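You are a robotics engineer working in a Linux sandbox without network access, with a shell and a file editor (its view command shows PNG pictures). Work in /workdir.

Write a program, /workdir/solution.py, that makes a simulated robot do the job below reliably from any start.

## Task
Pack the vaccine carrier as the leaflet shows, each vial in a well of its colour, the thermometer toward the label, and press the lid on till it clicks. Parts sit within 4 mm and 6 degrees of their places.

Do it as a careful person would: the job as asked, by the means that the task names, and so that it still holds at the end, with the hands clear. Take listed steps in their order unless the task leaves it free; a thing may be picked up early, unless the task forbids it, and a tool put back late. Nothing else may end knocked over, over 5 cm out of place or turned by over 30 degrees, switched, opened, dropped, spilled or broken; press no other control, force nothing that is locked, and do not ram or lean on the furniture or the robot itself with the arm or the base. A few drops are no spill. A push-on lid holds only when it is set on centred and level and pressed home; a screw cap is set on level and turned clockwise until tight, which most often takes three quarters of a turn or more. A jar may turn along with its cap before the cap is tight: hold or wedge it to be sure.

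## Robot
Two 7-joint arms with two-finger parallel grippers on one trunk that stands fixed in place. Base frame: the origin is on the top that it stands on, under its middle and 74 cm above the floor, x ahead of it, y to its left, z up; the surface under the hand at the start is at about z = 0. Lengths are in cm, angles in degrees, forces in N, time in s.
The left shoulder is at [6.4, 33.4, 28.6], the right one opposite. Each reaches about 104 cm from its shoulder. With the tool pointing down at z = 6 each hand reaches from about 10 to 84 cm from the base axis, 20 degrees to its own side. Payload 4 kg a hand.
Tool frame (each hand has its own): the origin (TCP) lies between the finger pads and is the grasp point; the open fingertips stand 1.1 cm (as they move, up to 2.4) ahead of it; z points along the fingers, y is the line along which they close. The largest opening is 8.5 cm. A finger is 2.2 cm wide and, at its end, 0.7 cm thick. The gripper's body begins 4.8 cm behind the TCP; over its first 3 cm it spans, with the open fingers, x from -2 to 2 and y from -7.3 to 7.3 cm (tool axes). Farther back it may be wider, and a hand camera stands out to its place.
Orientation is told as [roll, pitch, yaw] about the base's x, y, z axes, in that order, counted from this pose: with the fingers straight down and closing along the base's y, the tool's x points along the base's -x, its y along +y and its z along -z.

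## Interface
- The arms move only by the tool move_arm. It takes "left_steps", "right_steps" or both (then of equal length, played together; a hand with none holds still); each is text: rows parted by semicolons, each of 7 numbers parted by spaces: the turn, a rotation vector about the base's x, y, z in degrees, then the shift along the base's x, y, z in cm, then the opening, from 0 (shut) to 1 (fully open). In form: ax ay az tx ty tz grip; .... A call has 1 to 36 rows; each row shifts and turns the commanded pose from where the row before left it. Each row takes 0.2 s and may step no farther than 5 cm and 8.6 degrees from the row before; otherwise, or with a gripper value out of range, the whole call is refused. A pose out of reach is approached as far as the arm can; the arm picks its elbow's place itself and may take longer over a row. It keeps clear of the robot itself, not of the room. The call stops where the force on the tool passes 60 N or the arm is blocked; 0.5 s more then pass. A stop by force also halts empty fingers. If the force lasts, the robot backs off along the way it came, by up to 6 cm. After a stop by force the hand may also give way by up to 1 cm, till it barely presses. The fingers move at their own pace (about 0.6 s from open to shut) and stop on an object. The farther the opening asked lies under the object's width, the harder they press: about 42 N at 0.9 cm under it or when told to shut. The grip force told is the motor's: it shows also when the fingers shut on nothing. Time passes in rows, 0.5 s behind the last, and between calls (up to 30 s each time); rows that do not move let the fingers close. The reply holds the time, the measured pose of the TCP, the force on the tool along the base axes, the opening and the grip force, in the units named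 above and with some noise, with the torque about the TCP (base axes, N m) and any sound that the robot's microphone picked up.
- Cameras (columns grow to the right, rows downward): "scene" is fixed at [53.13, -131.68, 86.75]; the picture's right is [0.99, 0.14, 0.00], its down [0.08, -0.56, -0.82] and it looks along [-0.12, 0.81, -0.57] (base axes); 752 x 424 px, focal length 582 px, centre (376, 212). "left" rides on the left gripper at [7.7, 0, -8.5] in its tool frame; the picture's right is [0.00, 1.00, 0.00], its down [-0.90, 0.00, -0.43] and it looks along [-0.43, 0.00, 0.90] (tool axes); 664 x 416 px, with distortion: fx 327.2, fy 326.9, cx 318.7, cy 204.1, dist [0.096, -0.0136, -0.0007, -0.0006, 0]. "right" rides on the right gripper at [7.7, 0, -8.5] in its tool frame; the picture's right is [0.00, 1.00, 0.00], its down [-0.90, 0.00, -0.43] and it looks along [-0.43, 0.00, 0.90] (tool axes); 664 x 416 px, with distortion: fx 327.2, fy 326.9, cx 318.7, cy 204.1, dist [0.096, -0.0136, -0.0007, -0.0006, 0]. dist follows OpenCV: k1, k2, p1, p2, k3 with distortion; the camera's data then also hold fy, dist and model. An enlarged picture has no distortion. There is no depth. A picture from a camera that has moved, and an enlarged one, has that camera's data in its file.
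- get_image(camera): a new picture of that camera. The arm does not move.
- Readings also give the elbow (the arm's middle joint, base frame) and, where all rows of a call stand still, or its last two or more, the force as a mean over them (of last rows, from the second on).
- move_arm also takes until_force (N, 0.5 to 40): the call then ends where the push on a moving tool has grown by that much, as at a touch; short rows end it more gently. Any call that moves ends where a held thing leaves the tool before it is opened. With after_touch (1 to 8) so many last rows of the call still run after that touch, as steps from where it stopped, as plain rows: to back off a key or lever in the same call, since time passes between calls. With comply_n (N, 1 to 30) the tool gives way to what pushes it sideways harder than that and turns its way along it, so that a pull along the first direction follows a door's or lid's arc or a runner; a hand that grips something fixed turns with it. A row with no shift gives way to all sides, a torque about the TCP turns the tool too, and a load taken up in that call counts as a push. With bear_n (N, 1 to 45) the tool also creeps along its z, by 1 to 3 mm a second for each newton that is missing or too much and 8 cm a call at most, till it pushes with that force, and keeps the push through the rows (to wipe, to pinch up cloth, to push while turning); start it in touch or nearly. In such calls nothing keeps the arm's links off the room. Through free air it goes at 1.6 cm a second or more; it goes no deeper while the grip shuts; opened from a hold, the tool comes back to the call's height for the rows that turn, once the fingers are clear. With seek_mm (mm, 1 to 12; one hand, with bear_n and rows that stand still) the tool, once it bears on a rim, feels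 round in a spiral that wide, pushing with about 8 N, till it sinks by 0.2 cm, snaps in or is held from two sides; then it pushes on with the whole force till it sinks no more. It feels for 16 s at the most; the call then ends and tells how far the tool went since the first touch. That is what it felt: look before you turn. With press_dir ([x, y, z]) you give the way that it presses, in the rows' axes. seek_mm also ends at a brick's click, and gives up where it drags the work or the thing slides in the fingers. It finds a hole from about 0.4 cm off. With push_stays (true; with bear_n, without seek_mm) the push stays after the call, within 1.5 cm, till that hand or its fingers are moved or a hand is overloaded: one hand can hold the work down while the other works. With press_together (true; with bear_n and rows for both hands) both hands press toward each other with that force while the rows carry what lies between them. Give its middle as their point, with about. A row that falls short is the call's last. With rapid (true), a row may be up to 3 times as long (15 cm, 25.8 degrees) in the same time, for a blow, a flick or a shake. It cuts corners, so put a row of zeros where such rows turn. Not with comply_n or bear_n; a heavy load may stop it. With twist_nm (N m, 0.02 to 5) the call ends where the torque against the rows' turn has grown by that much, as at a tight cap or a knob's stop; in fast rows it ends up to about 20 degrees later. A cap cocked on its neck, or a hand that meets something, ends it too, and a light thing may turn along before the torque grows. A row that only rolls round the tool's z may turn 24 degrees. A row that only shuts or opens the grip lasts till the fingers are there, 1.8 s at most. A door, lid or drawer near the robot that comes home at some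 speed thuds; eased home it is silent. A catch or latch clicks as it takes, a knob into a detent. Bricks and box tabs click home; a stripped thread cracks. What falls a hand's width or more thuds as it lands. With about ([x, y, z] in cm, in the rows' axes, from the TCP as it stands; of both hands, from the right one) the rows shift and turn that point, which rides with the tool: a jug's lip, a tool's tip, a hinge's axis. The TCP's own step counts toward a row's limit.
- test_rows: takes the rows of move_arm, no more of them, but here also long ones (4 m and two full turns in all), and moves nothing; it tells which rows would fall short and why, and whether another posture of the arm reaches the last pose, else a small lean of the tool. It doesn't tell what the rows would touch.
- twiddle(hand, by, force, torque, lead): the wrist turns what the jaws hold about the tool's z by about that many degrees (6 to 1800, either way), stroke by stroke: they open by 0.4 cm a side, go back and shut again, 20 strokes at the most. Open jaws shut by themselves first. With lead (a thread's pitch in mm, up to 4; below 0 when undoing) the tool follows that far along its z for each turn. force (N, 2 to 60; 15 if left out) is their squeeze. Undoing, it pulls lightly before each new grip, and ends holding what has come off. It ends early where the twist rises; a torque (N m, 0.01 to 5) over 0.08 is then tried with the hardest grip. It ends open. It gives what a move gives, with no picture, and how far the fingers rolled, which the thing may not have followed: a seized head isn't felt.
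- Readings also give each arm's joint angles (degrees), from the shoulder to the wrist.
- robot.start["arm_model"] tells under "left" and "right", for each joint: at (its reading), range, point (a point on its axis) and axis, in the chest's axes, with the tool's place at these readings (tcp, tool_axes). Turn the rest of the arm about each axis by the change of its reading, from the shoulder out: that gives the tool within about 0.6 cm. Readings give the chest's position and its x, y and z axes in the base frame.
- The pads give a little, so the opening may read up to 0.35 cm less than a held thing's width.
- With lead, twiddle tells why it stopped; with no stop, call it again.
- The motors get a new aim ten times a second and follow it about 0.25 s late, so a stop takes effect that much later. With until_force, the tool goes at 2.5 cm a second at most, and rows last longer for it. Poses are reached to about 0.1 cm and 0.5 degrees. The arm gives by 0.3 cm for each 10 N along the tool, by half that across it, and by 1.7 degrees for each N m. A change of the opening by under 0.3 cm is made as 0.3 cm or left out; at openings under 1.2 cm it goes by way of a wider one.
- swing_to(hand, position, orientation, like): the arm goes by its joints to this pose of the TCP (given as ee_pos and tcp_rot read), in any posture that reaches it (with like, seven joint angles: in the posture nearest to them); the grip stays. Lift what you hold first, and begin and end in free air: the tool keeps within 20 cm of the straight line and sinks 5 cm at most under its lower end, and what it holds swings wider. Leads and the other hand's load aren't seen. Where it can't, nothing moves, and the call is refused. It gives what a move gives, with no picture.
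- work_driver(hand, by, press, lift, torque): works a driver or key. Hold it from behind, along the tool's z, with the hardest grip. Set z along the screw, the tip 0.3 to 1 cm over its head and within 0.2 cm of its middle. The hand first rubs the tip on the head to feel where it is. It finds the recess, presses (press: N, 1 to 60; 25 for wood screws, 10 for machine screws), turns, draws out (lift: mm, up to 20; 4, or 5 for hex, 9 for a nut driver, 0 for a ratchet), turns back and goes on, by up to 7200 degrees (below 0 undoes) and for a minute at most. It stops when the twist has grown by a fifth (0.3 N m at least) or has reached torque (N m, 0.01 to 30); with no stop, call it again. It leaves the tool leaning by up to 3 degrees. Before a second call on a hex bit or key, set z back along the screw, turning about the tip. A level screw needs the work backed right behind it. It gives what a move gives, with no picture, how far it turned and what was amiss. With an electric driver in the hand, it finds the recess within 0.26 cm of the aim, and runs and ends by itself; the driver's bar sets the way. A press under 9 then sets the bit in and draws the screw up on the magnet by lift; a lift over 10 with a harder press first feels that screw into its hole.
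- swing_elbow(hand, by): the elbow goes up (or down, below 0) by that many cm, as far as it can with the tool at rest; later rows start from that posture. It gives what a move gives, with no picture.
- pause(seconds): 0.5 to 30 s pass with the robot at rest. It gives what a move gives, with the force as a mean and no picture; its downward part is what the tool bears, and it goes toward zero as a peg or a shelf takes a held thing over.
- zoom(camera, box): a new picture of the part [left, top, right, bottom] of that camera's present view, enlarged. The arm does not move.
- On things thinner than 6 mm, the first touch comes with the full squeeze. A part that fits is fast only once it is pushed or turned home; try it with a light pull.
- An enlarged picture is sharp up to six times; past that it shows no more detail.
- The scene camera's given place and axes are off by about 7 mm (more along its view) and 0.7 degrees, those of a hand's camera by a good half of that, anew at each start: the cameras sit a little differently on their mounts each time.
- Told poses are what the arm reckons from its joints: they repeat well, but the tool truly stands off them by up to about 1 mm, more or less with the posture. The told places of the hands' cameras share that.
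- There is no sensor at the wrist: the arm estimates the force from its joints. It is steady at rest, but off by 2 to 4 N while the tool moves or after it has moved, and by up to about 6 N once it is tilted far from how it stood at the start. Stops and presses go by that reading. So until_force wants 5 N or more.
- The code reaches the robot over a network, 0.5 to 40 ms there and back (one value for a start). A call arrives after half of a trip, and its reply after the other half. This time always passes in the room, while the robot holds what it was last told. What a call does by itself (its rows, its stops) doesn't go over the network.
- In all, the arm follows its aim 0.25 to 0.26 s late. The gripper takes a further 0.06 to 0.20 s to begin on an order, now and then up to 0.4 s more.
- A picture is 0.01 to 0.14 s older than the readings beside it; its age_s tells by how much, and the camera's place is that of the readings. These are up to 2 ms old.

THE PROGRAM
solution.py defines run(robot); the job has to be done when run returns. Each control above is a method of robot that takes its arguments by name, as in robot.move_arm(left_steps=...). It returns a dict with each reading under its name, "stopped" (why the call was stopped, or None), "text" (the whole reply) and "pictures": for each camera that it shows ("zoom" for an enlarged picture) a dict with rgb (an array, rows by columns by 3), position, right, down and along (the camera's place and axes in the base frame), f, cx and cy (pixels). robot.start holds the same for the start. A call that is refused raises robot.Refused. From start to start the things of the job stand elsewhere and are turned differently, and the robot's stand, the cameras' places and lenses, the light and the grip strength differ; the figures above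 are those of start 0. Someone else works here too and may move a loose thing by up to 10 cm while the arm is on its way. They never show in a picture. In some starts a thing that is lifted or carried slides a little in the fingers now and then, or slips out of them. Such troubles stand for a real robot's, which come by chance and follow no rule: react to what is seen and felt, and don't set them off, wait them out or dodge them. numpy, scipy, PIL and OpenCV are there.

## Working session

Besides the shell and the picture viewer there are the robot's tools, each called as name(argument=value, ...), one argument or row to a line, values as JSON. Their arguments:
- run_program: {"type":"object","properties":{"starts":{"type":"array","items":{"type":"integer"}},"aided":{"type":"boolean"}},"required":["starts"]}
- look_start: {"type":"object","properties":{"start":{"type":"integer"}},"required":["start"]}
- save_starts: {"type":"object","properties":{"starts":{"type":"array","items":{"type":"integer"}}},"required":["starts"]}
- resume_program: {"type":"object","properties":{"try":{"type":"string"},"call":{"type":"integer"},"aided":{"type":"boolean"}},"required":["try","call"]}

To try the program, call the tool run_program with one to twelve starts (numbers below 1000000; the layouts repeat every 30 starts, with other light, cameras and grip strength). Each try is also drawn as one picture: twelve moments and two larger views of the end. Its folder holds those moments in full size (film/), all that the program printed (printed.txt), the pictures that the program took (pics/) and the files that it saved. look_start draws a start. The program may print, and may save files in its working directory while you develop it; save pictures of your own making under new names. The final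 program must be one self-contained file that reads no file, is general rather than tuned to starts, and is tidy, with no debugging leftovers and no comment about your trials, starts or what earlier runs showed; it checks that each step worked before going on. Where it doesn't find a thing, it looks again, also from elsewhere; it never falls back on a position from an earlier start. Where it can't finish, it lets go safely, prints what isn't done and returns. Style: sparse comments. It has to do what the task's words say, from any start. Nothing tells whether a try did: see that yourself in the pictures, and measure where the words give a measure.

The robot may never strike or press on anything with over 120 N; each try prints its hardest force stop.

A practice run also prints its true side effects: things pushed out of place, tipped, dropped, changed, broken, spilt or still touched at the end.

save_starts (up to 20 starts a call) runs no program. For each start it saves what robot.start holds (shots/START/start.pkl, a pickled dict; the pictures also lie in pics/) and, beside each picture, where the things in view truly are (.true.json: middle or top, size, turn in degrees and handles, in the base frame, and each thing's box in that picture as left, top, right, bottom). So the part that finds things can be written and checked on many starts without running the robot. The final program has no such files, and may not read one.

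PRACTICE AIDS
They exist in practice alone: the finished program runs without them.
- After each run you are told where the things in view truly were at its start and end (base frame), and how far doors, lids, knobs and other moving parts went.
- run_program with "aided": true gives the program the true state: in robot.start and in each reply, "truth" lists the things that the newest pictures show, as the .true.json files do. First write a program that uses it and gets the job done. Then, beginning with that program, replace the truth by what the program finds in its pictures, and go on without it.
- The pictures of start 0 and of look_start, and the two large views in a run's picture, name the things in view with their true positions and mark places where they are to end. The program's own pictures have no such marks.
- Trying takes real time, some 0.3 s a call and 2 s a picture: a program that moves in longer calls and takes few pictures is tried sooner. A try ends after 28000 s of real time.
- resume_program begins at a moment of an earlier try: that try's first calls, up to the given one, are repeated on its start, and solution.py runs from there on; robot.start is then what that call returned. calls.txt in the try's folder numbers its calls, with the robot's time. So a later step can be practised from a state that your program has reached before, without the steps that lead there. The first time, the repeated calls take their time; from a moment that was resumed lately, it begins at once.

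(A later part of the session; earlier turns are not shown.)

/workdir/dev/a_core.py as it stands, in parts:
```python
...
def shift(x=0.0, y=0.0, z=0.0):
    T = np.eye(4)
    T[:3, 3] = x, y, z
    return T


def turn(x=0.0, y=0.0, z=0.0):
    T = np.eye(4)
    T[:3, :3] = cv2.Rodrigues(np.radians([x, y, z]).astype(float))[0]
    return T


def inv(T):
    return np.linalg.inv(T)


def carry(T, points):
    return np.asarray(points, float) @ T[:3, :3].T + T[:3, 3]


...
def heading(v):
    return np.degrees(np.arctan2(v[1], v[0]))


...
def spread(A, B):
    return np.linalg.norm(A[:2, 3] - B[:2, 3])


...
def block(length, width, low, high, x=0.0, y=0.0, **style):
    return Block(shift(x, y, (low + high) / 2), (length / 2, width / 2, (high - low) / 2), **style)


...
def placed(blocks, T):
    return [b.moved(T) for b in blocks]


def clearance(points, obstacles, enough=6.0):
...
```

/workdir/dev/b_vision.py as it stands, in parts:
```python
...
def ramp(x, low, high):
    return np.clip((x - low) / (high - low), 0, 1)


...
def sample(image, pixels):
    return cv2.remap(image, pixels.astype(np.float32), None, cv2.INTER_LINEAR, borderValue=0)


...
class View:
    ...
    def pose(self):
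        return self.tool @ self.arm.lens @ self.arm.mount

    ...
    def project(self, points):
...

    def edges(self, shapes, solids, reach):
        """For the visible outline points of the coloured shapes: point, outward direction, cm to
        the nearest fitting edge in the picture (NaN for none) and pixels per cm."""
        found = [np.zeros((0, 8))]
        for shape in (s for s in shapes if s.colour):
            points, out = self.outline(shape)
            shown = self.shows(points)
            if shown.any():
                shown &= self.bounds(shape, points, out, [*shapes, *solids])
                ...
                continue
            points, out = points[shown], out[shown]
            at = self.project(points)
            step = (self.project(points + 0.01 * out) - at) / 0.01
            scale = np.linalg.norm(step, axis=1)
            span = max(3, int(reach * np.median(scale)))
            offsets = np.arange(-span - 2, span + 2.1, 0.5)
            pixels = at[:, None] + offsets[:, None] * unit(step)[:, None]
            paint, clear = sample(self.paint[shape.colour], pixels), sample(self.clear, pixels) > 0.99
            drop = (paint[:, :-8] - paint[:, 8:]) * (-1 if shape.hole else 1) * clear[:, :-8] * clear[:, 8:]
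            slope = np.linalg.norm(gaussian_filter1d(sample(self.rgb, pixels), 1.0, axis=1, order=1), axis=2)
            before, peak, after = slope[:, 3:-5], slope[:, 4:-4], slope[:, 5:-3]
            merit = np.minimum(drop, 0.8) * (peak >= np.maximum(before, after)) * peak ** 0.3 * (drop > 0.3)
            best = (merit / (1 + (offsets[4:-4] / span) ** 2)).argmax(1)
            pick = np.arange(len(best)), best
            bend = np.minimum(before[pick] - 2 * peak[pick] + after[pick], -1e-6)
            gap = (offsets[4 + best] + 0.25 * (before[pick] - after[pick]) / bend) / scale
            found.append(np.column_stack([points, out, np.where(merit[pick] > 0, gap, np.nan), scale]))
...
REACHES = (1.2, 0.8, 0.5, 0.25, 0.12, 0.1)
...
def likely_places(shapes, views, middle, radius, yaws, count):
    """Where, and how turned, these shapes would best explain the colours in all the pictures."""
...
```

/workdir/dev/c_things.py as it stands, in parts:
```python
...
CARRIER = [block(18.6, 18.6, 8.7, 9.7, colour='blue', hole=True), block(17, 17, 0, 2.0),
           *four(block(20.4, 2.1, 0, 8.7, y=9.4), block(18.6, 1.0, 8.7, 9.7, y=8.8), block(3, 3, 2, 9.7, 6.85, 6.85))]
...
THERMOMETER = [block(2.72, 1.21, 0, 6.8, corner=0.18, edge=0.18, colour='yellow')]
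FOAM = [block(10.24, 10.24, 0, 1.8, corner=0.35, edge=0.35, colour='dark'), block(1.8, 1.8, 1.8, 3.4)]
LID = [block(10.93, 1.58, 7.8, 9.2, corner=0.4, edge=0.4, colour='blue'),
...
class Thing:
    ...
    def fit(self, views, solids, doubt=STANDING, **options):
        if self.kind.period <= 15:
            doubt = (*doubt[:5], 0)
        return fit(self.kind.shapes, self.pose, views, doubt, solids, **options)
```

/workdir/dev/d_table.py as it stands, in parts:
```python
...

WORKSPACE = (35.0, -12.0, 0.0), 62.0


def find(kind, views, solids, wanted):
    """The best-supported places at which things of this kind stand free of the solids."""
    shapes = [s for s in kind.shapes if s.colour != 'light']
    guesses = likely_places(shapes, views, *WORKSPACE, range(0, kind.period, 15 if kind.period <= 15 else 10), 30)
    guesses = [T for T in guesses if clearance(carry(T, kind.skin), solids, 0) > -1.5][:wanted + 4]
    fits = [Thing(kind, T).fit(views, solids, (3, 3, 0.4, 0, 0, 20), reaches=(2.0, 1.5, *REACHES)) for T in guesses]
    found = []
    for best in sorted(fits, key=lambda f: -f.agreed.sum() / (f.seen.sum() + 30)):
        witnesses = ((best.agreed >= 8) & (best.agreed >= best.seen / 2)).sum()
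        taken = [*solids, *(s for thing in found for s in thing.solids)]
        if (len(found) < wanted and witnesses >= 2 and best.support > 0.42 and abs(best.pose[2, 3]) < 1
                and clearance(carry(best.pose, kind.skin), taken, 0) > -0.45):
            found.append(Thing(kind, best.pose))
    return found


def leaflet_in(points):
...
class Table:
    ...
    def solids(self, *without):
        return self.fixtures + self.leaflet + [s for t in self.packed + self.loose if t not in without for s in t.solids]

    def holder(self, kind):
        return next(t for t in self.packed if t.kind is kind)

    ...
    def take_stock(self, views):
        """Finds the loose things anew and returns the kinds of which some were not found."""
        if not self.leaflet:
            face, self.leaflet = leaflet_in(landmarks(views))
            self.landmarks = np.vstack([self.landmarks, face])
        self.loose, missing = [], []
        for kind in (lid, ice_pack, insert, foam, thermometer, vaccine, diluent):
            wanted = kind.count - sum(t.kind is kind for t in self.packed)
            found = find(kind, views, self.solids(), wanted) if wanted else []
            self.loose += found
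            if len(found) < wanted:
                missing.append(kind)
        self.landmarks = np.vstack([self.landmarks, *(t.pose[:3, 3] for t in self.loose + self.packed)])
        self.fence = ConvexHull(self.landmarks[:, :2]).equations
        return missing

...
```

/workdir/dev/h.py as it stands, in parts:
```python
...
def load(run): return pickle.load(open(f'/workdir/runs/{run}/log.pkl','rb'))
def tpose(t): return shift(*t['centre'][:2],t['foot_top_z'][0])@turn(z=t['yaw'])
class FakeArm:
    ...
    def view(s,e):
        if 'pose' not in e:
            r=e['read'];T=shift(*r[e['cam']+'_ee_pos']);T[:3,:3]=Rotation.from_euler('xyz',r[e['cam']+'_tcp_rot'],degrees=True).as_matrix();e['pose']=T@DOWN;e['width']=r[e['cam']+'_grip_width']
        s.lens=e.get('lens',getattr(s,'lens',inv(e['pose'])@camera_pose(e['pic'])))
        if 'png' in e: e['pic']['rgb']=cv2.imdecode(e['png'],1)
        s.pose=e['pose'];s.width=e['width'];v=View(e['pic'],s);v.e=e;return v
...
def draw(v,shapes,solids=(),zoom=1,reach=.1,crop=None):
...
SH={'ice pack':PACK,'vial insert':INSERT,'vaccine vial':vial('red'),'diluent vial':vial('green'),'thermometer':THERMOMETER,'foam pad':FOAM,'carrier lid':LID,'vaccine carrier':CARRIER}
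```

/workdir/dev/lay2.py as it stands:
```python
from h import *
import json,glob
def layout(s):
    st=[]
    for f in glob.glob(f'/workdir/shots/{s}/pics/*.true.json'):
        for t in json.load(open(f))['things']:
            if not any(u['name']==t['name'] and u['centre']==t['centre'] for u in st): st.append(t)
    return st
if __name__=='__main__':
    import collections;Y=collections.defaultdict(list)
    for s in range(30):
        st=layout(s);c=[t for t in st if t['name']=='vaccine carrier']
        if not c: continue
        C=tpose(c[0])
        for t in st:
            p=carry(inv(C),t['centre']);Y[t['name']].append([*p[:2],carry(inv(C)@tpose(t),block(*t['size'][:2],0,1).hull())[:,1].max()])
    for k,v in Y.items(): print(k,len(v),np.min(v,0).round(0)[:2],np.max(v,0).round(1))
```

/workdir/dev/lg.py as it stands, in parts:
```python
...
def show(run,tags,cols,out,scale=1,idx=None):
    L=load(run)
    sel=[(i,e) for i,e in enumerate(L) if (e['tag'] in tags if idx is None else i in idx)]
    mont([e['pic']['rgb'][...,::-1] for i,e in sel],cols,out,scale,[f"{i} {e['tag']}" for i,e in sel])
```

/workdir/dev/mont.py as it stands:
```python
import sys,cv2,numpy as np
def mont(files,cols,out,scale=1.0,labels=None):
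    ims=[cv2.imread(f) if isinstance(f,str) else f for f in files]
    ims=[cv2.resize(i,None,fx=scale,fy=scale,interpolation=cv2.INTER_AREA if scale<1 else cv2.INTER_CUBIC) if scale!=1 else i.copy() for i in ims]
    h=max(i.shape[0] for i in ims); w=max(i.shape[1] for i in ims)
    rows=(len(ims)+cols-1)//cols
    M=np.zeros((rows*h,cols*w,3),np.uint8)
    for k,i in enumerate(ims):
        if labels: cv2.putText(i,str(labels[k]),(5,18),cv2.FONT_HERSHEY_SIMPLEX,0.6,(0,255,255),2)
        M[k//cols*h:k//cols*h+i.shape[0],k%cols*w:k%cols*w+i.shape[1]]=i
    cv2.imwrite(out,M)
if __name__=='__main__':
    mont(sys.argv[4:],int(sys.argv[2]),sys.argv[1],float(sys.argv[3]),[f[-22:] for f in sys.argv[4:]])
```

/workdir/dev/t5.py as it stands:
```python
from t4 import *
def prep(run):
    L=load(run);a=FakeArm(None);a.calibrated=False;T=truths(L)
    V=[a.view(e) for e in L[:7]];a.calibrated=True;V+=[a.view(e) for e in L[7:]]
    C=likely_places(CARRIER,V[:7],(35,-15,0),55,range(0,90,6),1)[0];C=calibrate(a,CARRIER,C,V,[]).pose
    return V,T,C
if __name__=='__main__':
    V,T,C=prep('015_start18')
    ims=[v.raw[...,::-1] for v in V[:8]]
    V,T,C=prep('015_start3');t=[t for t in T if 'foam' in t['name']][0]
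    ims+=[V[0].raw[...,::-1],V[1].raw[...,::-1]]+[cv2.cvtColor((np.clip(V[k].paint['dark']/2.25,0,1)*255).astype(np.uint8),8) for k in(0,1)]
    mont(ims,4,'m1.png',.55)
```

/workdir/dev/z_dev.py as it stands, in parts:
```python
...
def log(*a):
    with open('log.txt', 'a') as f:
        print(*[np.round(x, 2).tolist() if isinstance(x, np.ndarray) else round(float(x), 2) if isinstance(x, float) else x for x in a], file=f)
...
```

View /workdir/runs/017_start4/film.png

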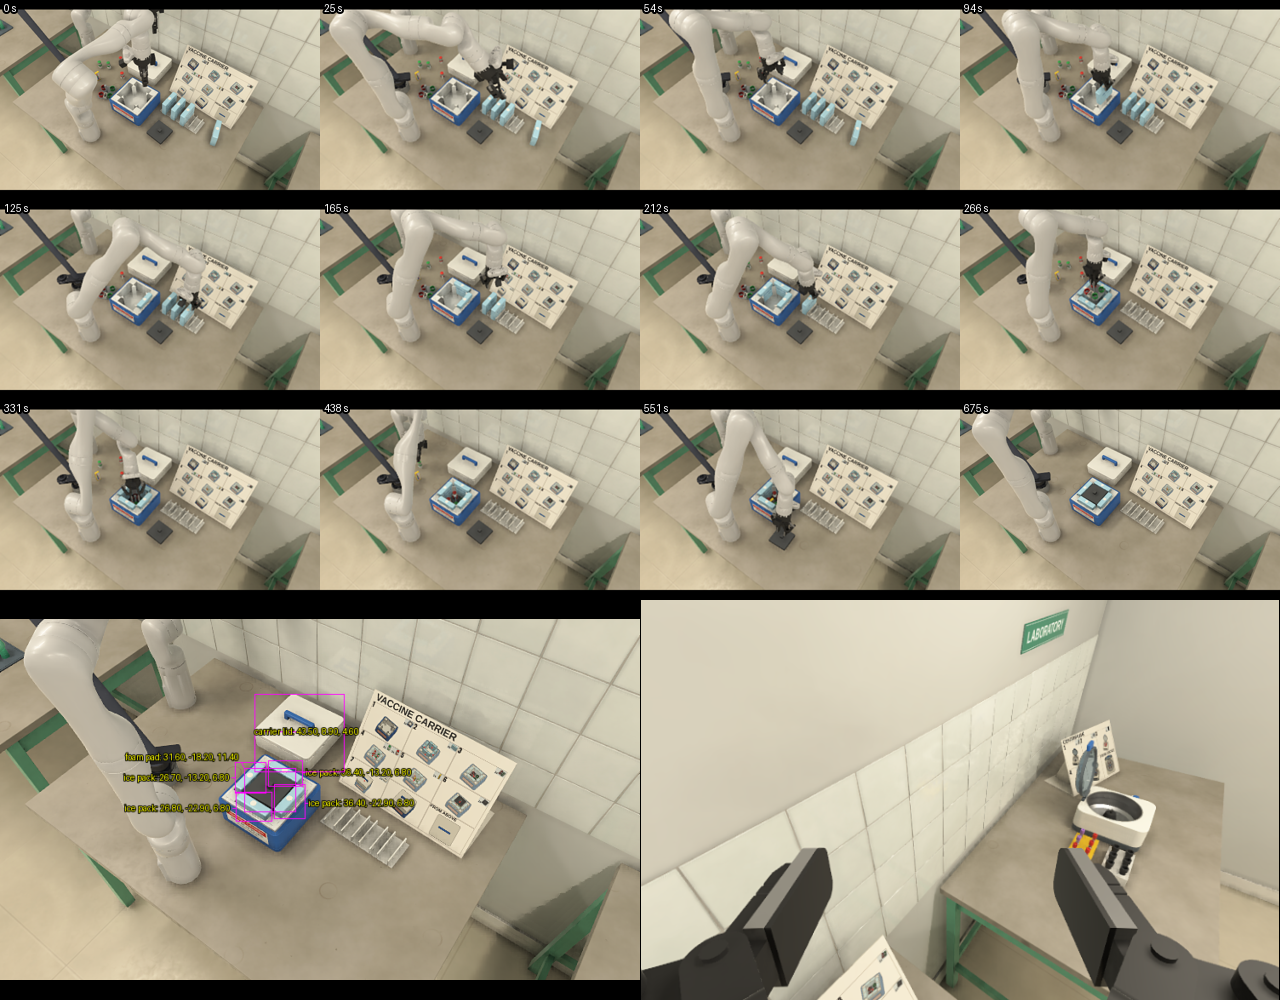

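```bash
cd /workdir/dev && cat > v1.py <<'E'
# usage: v1.py run kindname tags... : overlay of the true pose
from h import *
import sys
run,name=sys.argv[1:3];L=load(run);ids=[int(a) for a in sys.argv[3:]]
ims=[]
for i in ids:
    e=L[i];a=FakeArm(e['table']);a.mount=e['mount'];v=a.view(e)
    ts=[t for t in e['truth'] if name in t['name']]
    shapes=[s for t in ts for s in placed(SH[t['name']],tpose(t))]
    im=draw(v,shapes,zoom=2,crop=500);cv2.putText(im,f"{i} {e['tag']}",(5,20),0,.6,(0,255,255),2);ims.append(im)
    print(i,e['tag'],[(t['centre'],t['size'],t['yaw'],t['foot_top_z']) for t in ts],e['width'])
mont(ims,3,'m1.png',1)
E
grep -n -E "^  #|foam|inspect" ../runs/017_start4/log.txt | sed -n '/== plan foam pad \[32/,$p' | head -20
```

```text
216:== plan foam pad [32.26, -39.91, 0.21] right 6.95 0 Grip(height=np.float64(3.01122094048658), lean=-12, aside=0.0, short=0.0) slack 12.44 20.0 
217:  #73 sight cpu 45.4
218:   sight foam pad 0.32 0.26 0.55 [118]
219:  #74 sight cpu 45.48
220:   sight foam pad 0.15 0.18 0.61 [136]
222:  #75 pick cpu 45.59
224:  #76 align cpu 45.7
228:  #77 sits_well cpu 46.16
230:   inspect [-0.5, 0.4] 0.13 0.44 [142]
231:  #78 sight cpu 46.51
232:   sight foam pad 0.01 0.07 0.43 [152]
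233:  #79 sight cpu 46.59
234:   sight foam pad 0.05 0.29 0.31 [137]
235:SETBACK the foam pad has been moved
236:  #80 work cpu 46.68
237:  #81 views_from cpu 46.75
238:  #82 views_from cpu 46.81
240:  #83 views_from cpu 46.87
242:  #84 views_from cpu 46.94
243:  #85 views_from cpu 47.0
```

```bash
cd /workdir/dev && python3 v1.py 017_start4 foam 73 74 75 76 77 79
```

```text
73 sight [([32.2, -40.0, 1.7], [10.2, 10.2, 3.4], -133.0, [0.0, 3.4])] 3.44
74 sight [([32.2, -40.0, 1.7], [10.2, 10.2, 3.4], -133.0, [0.0, 3.4])] 3.44
75 pick [([32.2, -39.9, 1.7], [10.2, 10.2, 3.4], -133.0, [0.0, 3.4])] 1.64
76 align [([31.1, -17.8, 14.2], [10.2, 10.2, 3.4], 138.0, [12.5, 16.0])] 1.6
77 sits_well [([31.6, -18.2, 11.4], [10.2, 10.2, 3.4], 137.0, [9.7, 13.1])] 8.51
79 sight [([31.6, -18.2, 11.4], [10.2, 10.2, 3.4], 137.0, [9.7, 13.1])] 3.44
```

View /workdir/dev/m1.png

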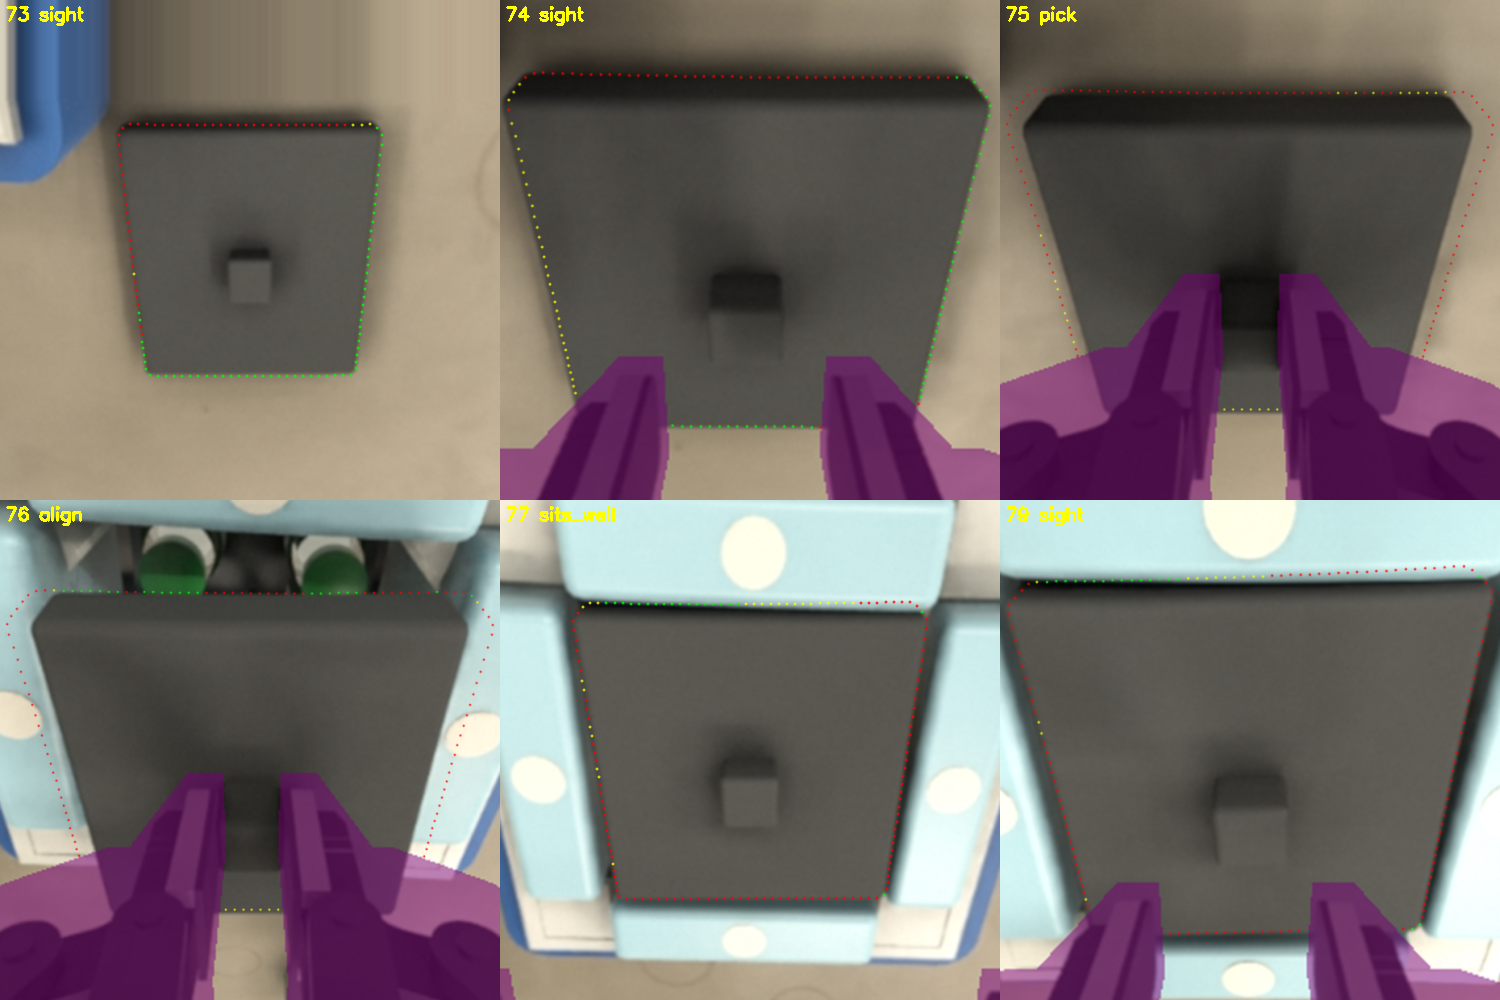

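```bash
cd /workdir/dev && python3 lay2.py; python3 - <<'E'
from lay2 import *
D=[]
for s in range(30):
    st=layout(s);C=tpose([t for t in st if t['name']=='vaccine carrier'][0])
    D.append((round(max(spread(C,tpose(t)) for t in st if t['name']!='leaflet')),*C[:2,3].round().tolist(),round(heading(C[:3,0]))))
print(D)
import glob
for r in sorted(glob.glob('../runs/010_*'))[:2]:
    L=load(r.split('/')[-1]);print(r,len(L),L[0].keys(),sorted({e['tag'] for e in L}))
E
```

```text
ice pack 120 [ -4. -23.] [48.6 34.2 39.5]
vial insert 30 [-23. -18.] [-9.8  1.8  7.3]
vaccine vial 59 [-44. -17.] [15.1 34.6 36.1]
diluent vial 59 [-39. -21.] [ 5.1 35.2 36.7]
thermometer 30 [-35.  -2.] [-16.3  14.4  15.9]
foam pad 30 [  7. -22.] [32.9 -4.1  2.7]
carrier lid 30 [-27.  24.] [-5.1 30.3 41.5]
ice pack rack 30 [25.  3.] [30.1 10.9 15.9]
vaccine carrier 30 [0. 0.] [ 0.   0.  10.5]
leaflet 25 [27. 27.] [36.6 29.7 41.8]
[(47, 32.0, -18.0, -45), (45, 32.0, -18.0, -45), (36, 32.0, -18.0, -45), (46, 32.0, -11.0, -45), (47, 32.0, -18.0, -45), (44, 32.0, -11.0, -45), (49, 32.0, -11.0, -45), (45, 32.0, -18.0, -45), (49, 32.0, -18.0, -45), (46, 32.0, -18.0, -45), (45, 28.0, -22.0, -45), (46, 32.0, -18.0, -45), (47, 32.0, -18.0, -45), (43, 32.0, -18.0, -45), (32, 32.0, -11.0, -45), (46, 32.0, -11.0, -45), (48, 32.0, -18.0, -45), (45, 35.0, -14.0, -45), (38, 30.0, -15.0, -90), (48, 35.0, -14.0, -45), (45, 32.0, -18.0, -45), (35, 30.0, -15.0, -90), (39, 32.0, -11.0, -45), (43, 32.0, -11.0, -45), (45, 32.0, -18.0, -45), (47, 32.0, -18.0, -45), (37, 35.0, -14.0, -45), (45, 34.0, -20.0, -90), (37, 32.0, -18.0, -45), (46, 35.0, -14.0, -45)]
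../runs/010_start0 115 dict_keys(['tag', 'cam', 'pic', 'truth', 'pose', 'width', 'opening']) ['after carrier lid', 'after diluent vial', 'after foam pad', 'after ice pack', 'after thermometer', 'after vaccine vial', 'after vial insert', 'down carrier lid', 'down diluent vial', 'down foam pad', 'down ice pack', 'down thermometer', 'down vaccine vial', 'down vial insert', 'grip carrier lid', 'grip diluent vial', 'grip foam pad', 'grip ice pack', 'grip thermometer', 'grip vaccine vial', 'grip vial insert', 'held carrier lid', 'held diluent vial', 'held foam pad', 'held ice pack', 'held thermometer', 'held vaccine vial', 'held vial insert', 'high carrier lid', 'high diluent vial', 'high foam pad', 'high ice pack', 'high thermometer', 'high vaccine vial', 'high vial insert', 'in carrier lid', 'in diluent vial', 'in foam pad', 'in ice pack', 'in thermometer', 'in vaccine vial', 'in vial insert', 'lost', 'moved carrier lid', 'moved diluent vial', 'moved foam pad', 'moved ice pack', 'moved thermometer', 'moved vaccine vial', 'moved vial insert', 'over carrier lid', 'over diluent vial', 'over foam pad', 'over ice pack', 'over thermometer', 'over vaccine vial', 'over vial insert', 'pre carrier lid', 'pre diluent vial', 'pre foam pad', 'pre ice pack', 'pre thermometer', 'pre vaccine vial', 'pre vial insert', 'pressed carrier lid', 'survey']
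../runs/010_start1 116 dict_keys(['tag', 'cam', 'pic', 'truth', 'pose', 'width', 'opening']) ['after carrier lid', 'after diluent vial', 'after foam pad', 'after ice pack', 'after thermometer', 'after vaccine vial', 'after vial insert', 'down carrier lid', 'down diluent vial', 'down foam pad', 'down ice pack', 'down thermometer', 'down vaccine vial', 'down vial insert', 'grip carrier lid', 'grip diluent vial', 'grip foam pad', 'grip ice pack', 'grip thermometer', 'grip vaccine vial', 'grip vial insert', 'held carrier lid', 'held diluent vial', 'held foam pad', 'held ice pack', 'held thermometer', 'held vaccine vial', 'held vial insert', 'high carrier lid', 'high diluent vial', 'high foam pad', 'high ice pack', 'high thermometer', 'high vaccine vial', 'high vial insert', 'in carrier lid', 'in diluent vial', 'in foam pad', 'in ice pack', 'in thermometer', 'in vaccine vial', 'in vial insert', 'moved carrier lid', 'moved diluent vial', 'moved foam pad', 'moved ice pack', 'moved thermometer', 'moved vaccine vial', 'moved vial insert', 'over carrier lid', 'over diluent vial', 'over foam pad', 'over ice pack', 'over thermometer', 'over vaccine vial', 'over vial insert', 'pre carrier lid', 'pre diluent vial', 'pre foam pad', 'pre ice pack', 'pre thermometer', 'pre vaccine vial', 'pre vial insert', 'pressed carrier lid', 'survey']
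```

```bash
cd /workdir/dev && python3 - <<'E'
s=open('b_vision.py').read()
s=s.replace("""            paint, clear = sample(self.paint[shape.colour], pixels), sample(self.clear, pixels) > 0.99
""","""            paint, clear = self.likeness(shape, pixels, self.project(points - 1.3 * out)), sample(self.clear, pixels) > 0.99
""")
s=s.replace("""    def edges(self, shapes""","""    def likeness(self, shape, pixels, inner):
        \"\"\"How much the pixels look like the shape. A dark face is told from shadows by its own tone.\"\"\"
        if shape.colour != 'dark':
            return sample(self.paint[shape.colour], pixels)
        tone = sample(self.rgb, inner[None])[0]
        tone = (tone + np.median(tone, axis=0)) / 2
        off = np.abs(np.log((sample(self.rgb, pixels) + 5) / (tone[:, None] + 5))).max(2)
        return np.exp(-(off / 0.2) ** 2) * ramp(sample(self.paint['dark'], inner[None]).T, 0.1, 0.5)

    def edges(self, shapes""")
open('b_vision.py','w').write(s)
s=open('c_things.py').read()
s=s.replace("FOAM = [block(10.24, 10.24, 0, 1.8, corner=0.35, edge=0.35, colour='dark'), block(1.8, 1.8, 1.8, 3.4)]",
"FOAM = [block(10.2, 10.2, 1.58, 1.6, corner=0.1, colour='dark'), block(10.0, 10.0, 0, 1.5), block(1.8, 1.8, 1.6, 3.4)]")
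open('c_things.py','w').write(s)
E
python3 v1.py 017_start4 foam 73 74 75 76 77 79 >/dev/null
```

```text
(no output)
```

View /workdir/dev/m1.png

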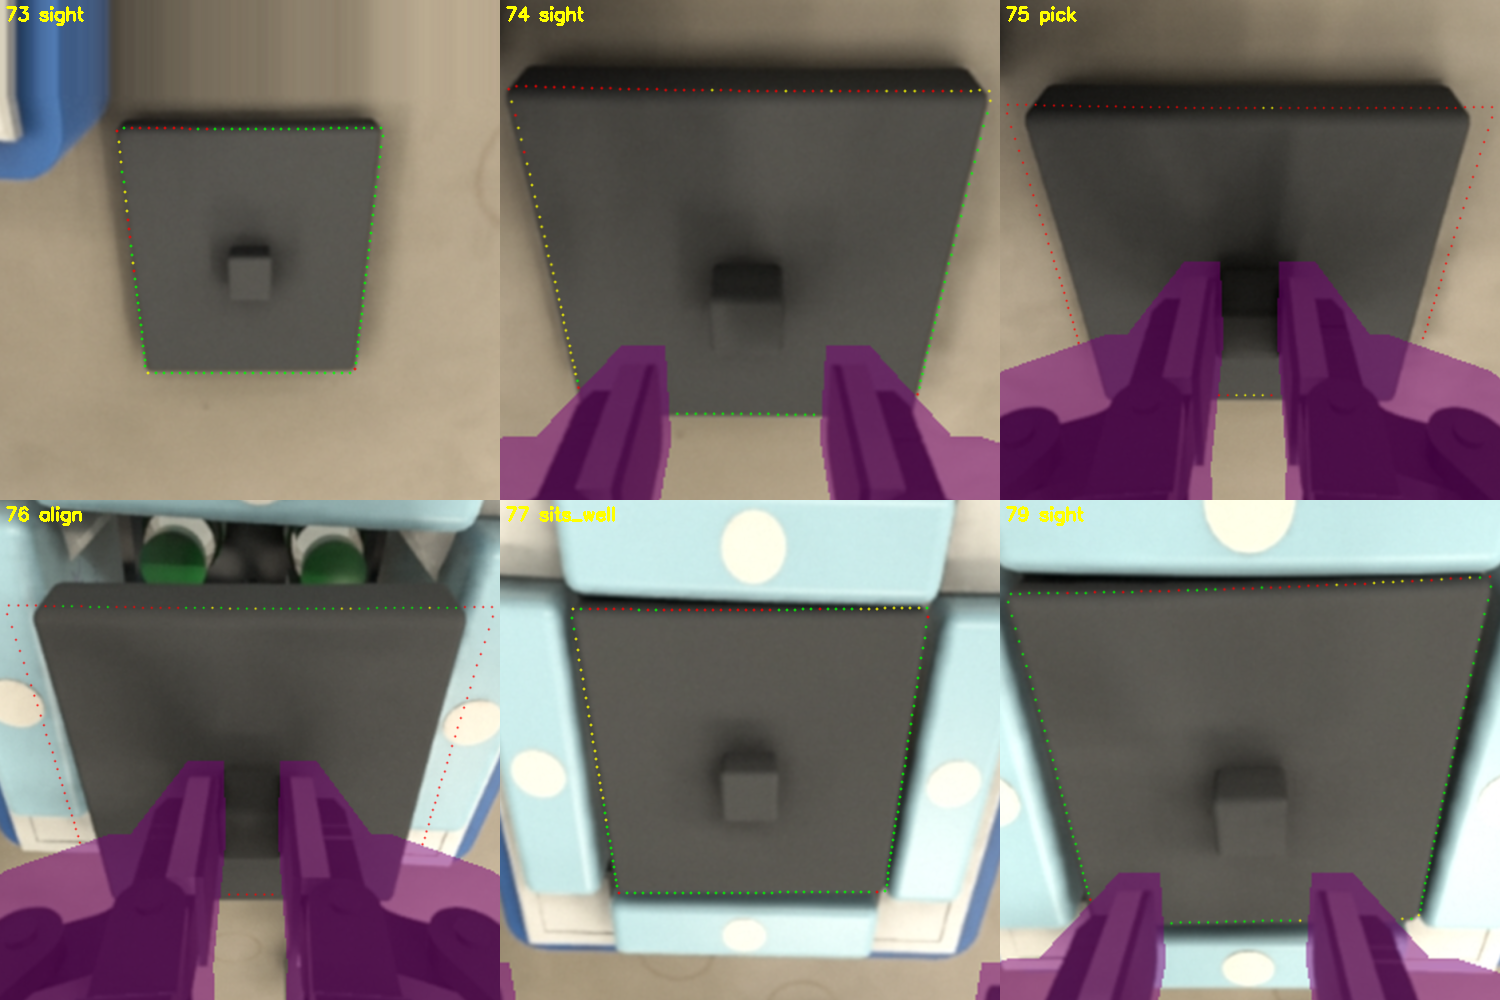

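```bash
cd /workdir/dev && python3 - <<'E'
s=open('d_table.py').read()
s=s.replace("WORKSPACE = (35.0, -12.0, 0.0), 62.0\n","WORKSPACE = (35.0, -12.0, 0.0), 50.0\nSURROUNDINGS = 60.0\n")
s=s.replace('''def find(kind, views, solids, wanted):
    """The best-supported places at which things of this kind stand free of the solids."""''','''def find(kind, views, solids, wanted, around):
    """The best-supported places around this pose at which things of the kind stand free of the solids."""''')
s=s.replace("likely_places(shapes, views, *WORKSPACE, range","likely_places(shapes, views, around[:3, 3], SURROUNDINGS, range")
s=s.replace("guesses = [T for T in guesses if clearance(","guesses = [T for T in guesses if spread(T, around) < SURROUNDINGS and clearance(")
s=s.replace("find(kind, views, self.solids(), wanted)","find(kind, views, self.solids(), wanted, self.holder(carrier).pose)")
s=s.replace("""            found.append(Thing(kind, best.pose))
""","""            found.append(Thing(kind, best.pose))
            log('   found', kind.name, best.pose[:3, 3], best.support, witnesses)  #D
        elif best.support > 0.35 and clearance(carry(best.pose, kind.skin), taken, 0) > -0.45: log('   passed over', kind.name, best.pose[:3, 3], best.support, witnesses)  #D
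""")
open('d_table.py','w').write(s)
E
cat > t15.py <<'E'
import h
from t5 import *
P=lambda *a:print(*[np.round(x,2).tolist() if isinstance(x,(np.ndarray,float)) else x for x in a])
h.log=P
for run in sorted(glob.glob('../runs/015_*')):
    V,T,C=prep(run.split('/')[-1]);print(run[-7:],[t['centre'] for t in T if 'foam' in t['name']][:1])
    find(foam,V,placed(CARRIER,C),1,C)
L=load('017_start4');a=FakeArm(L[73]['table']);a.mount=L[73]['mount']
for i in (71,73,74,77,78,79):
    v=a.view(L[i]);t=tpose([t for t in L[i]['truth'] if 'foam' in t['name']][0]);f=Thing(foam,t@shift(.3,-.3)@turn(z=2)).fit([v],[],reaches=REACHES[1:]);P(i,(inv(t)@f.pose)[:2,3],f.support)
V=[a.view(e) for e in L[81:95]];find(foam,V,[],1,shift(20,20))
E
python3 t15.py
```

```text
_start0 [[24.0, -42.3, 1.7]]
   found foam pad [23.94, -42.49, 0.1] 0.94 9
   passed over foam pad [23.94, -42.49, 0.1] 0.94 9
   passed over foam pad [23.94, -42.49, 0.1] 0.94 9
   passed over foam pad [23.94, -42.49, 0.1] 0.93 9
start11 [[30.3, -45.6, 1.7]]
   found foam pad [30.29, -45.8, 0.04] 0.89 8
   passed over foam pad [30.29, -45.8, 0.04] 0.89 8
   passed over foam pad [30.29, -45.8, 0.04] 0.89 8
   passed over foam pad [30.29, -45.8, 0.03] 0.89 8
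   passed over foam pad [30.29, -45.8, 0.03] 0.88 8
start12 [[40.2, -41.3, 1.7]]
   found foam pad [40.29, -41.44, -0.11] 0.86 10
   passed over foam pad [40.29, -41.44, -0.11] 0.86 10
   passed over foam pad [40.29, -41.44, -0.1] 0.85 10
   passed over foam pad [40.29, -41.44, -0.11] 0.85 10
   passed over foam pad [40.29, -41.44, -0.11] 0.85 10
start18 [[24.1, -40.0, 1.7]]
   found foam pad [23.97, -40.19, -0.05] 0.88 10
   passed over foam pad [23.97, -40.19, -0.05] 0.88 10
start20 [[37.5, -39.1, 1.7]]
   found foam pad [37.54, -39.27, 0.01] 0.85 10
   passed over foam pad [37.54, -39.27, 0.01] 0.85 10
start22 [[40.9, -29.1, 1.7]]
   found foam pad [40.93, -29.32, -0.05] 0.66 9
start27 [[24.6, -52.9, 1.7]]
   found foam pad [24.46, -52.91, 0.16] 0.94 6
   passed over foam pad [24.46, -52.91, 0.16] 0.94 6
   passed over foam pad [24.46, -52.91, 0.16] 0.94 6
   passed over foam pad [24.46, -52.91, 0.16] 0.94 6
_start3 [[23.8, -33.3, 1.7]]
   found foam pad [23.85, -33.4, 0.1] 0.86 9
   passed over foam pad [23.85, -33.4, 0.1] 0.86 9
_start7 [[41.5, -40.4, 1.7]]
   found foam pad [41.55, -40.58, 0.02] 0.86 10
   passed over foam pad [41.55, -40.58, 0.02] 0.86 10
   passed over foam pad [41.55, -40.58, 0.02] 0.85 10
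   passed over foam pad [41.55, -40.58, 0.02] 0.85 10
71 [0.3, -0.3] 0.0
73 [-0.04, -0.01] 0.8
74 [0.17, -0.06] 0.67
77 [0.02, -0.03] 0.63
78 [-0.01, -0.0] 0.57
79 [0.02, -0.0] 0.74
   passed over foam pad [8.14, 50.57, 0.02] 0.48 0
```

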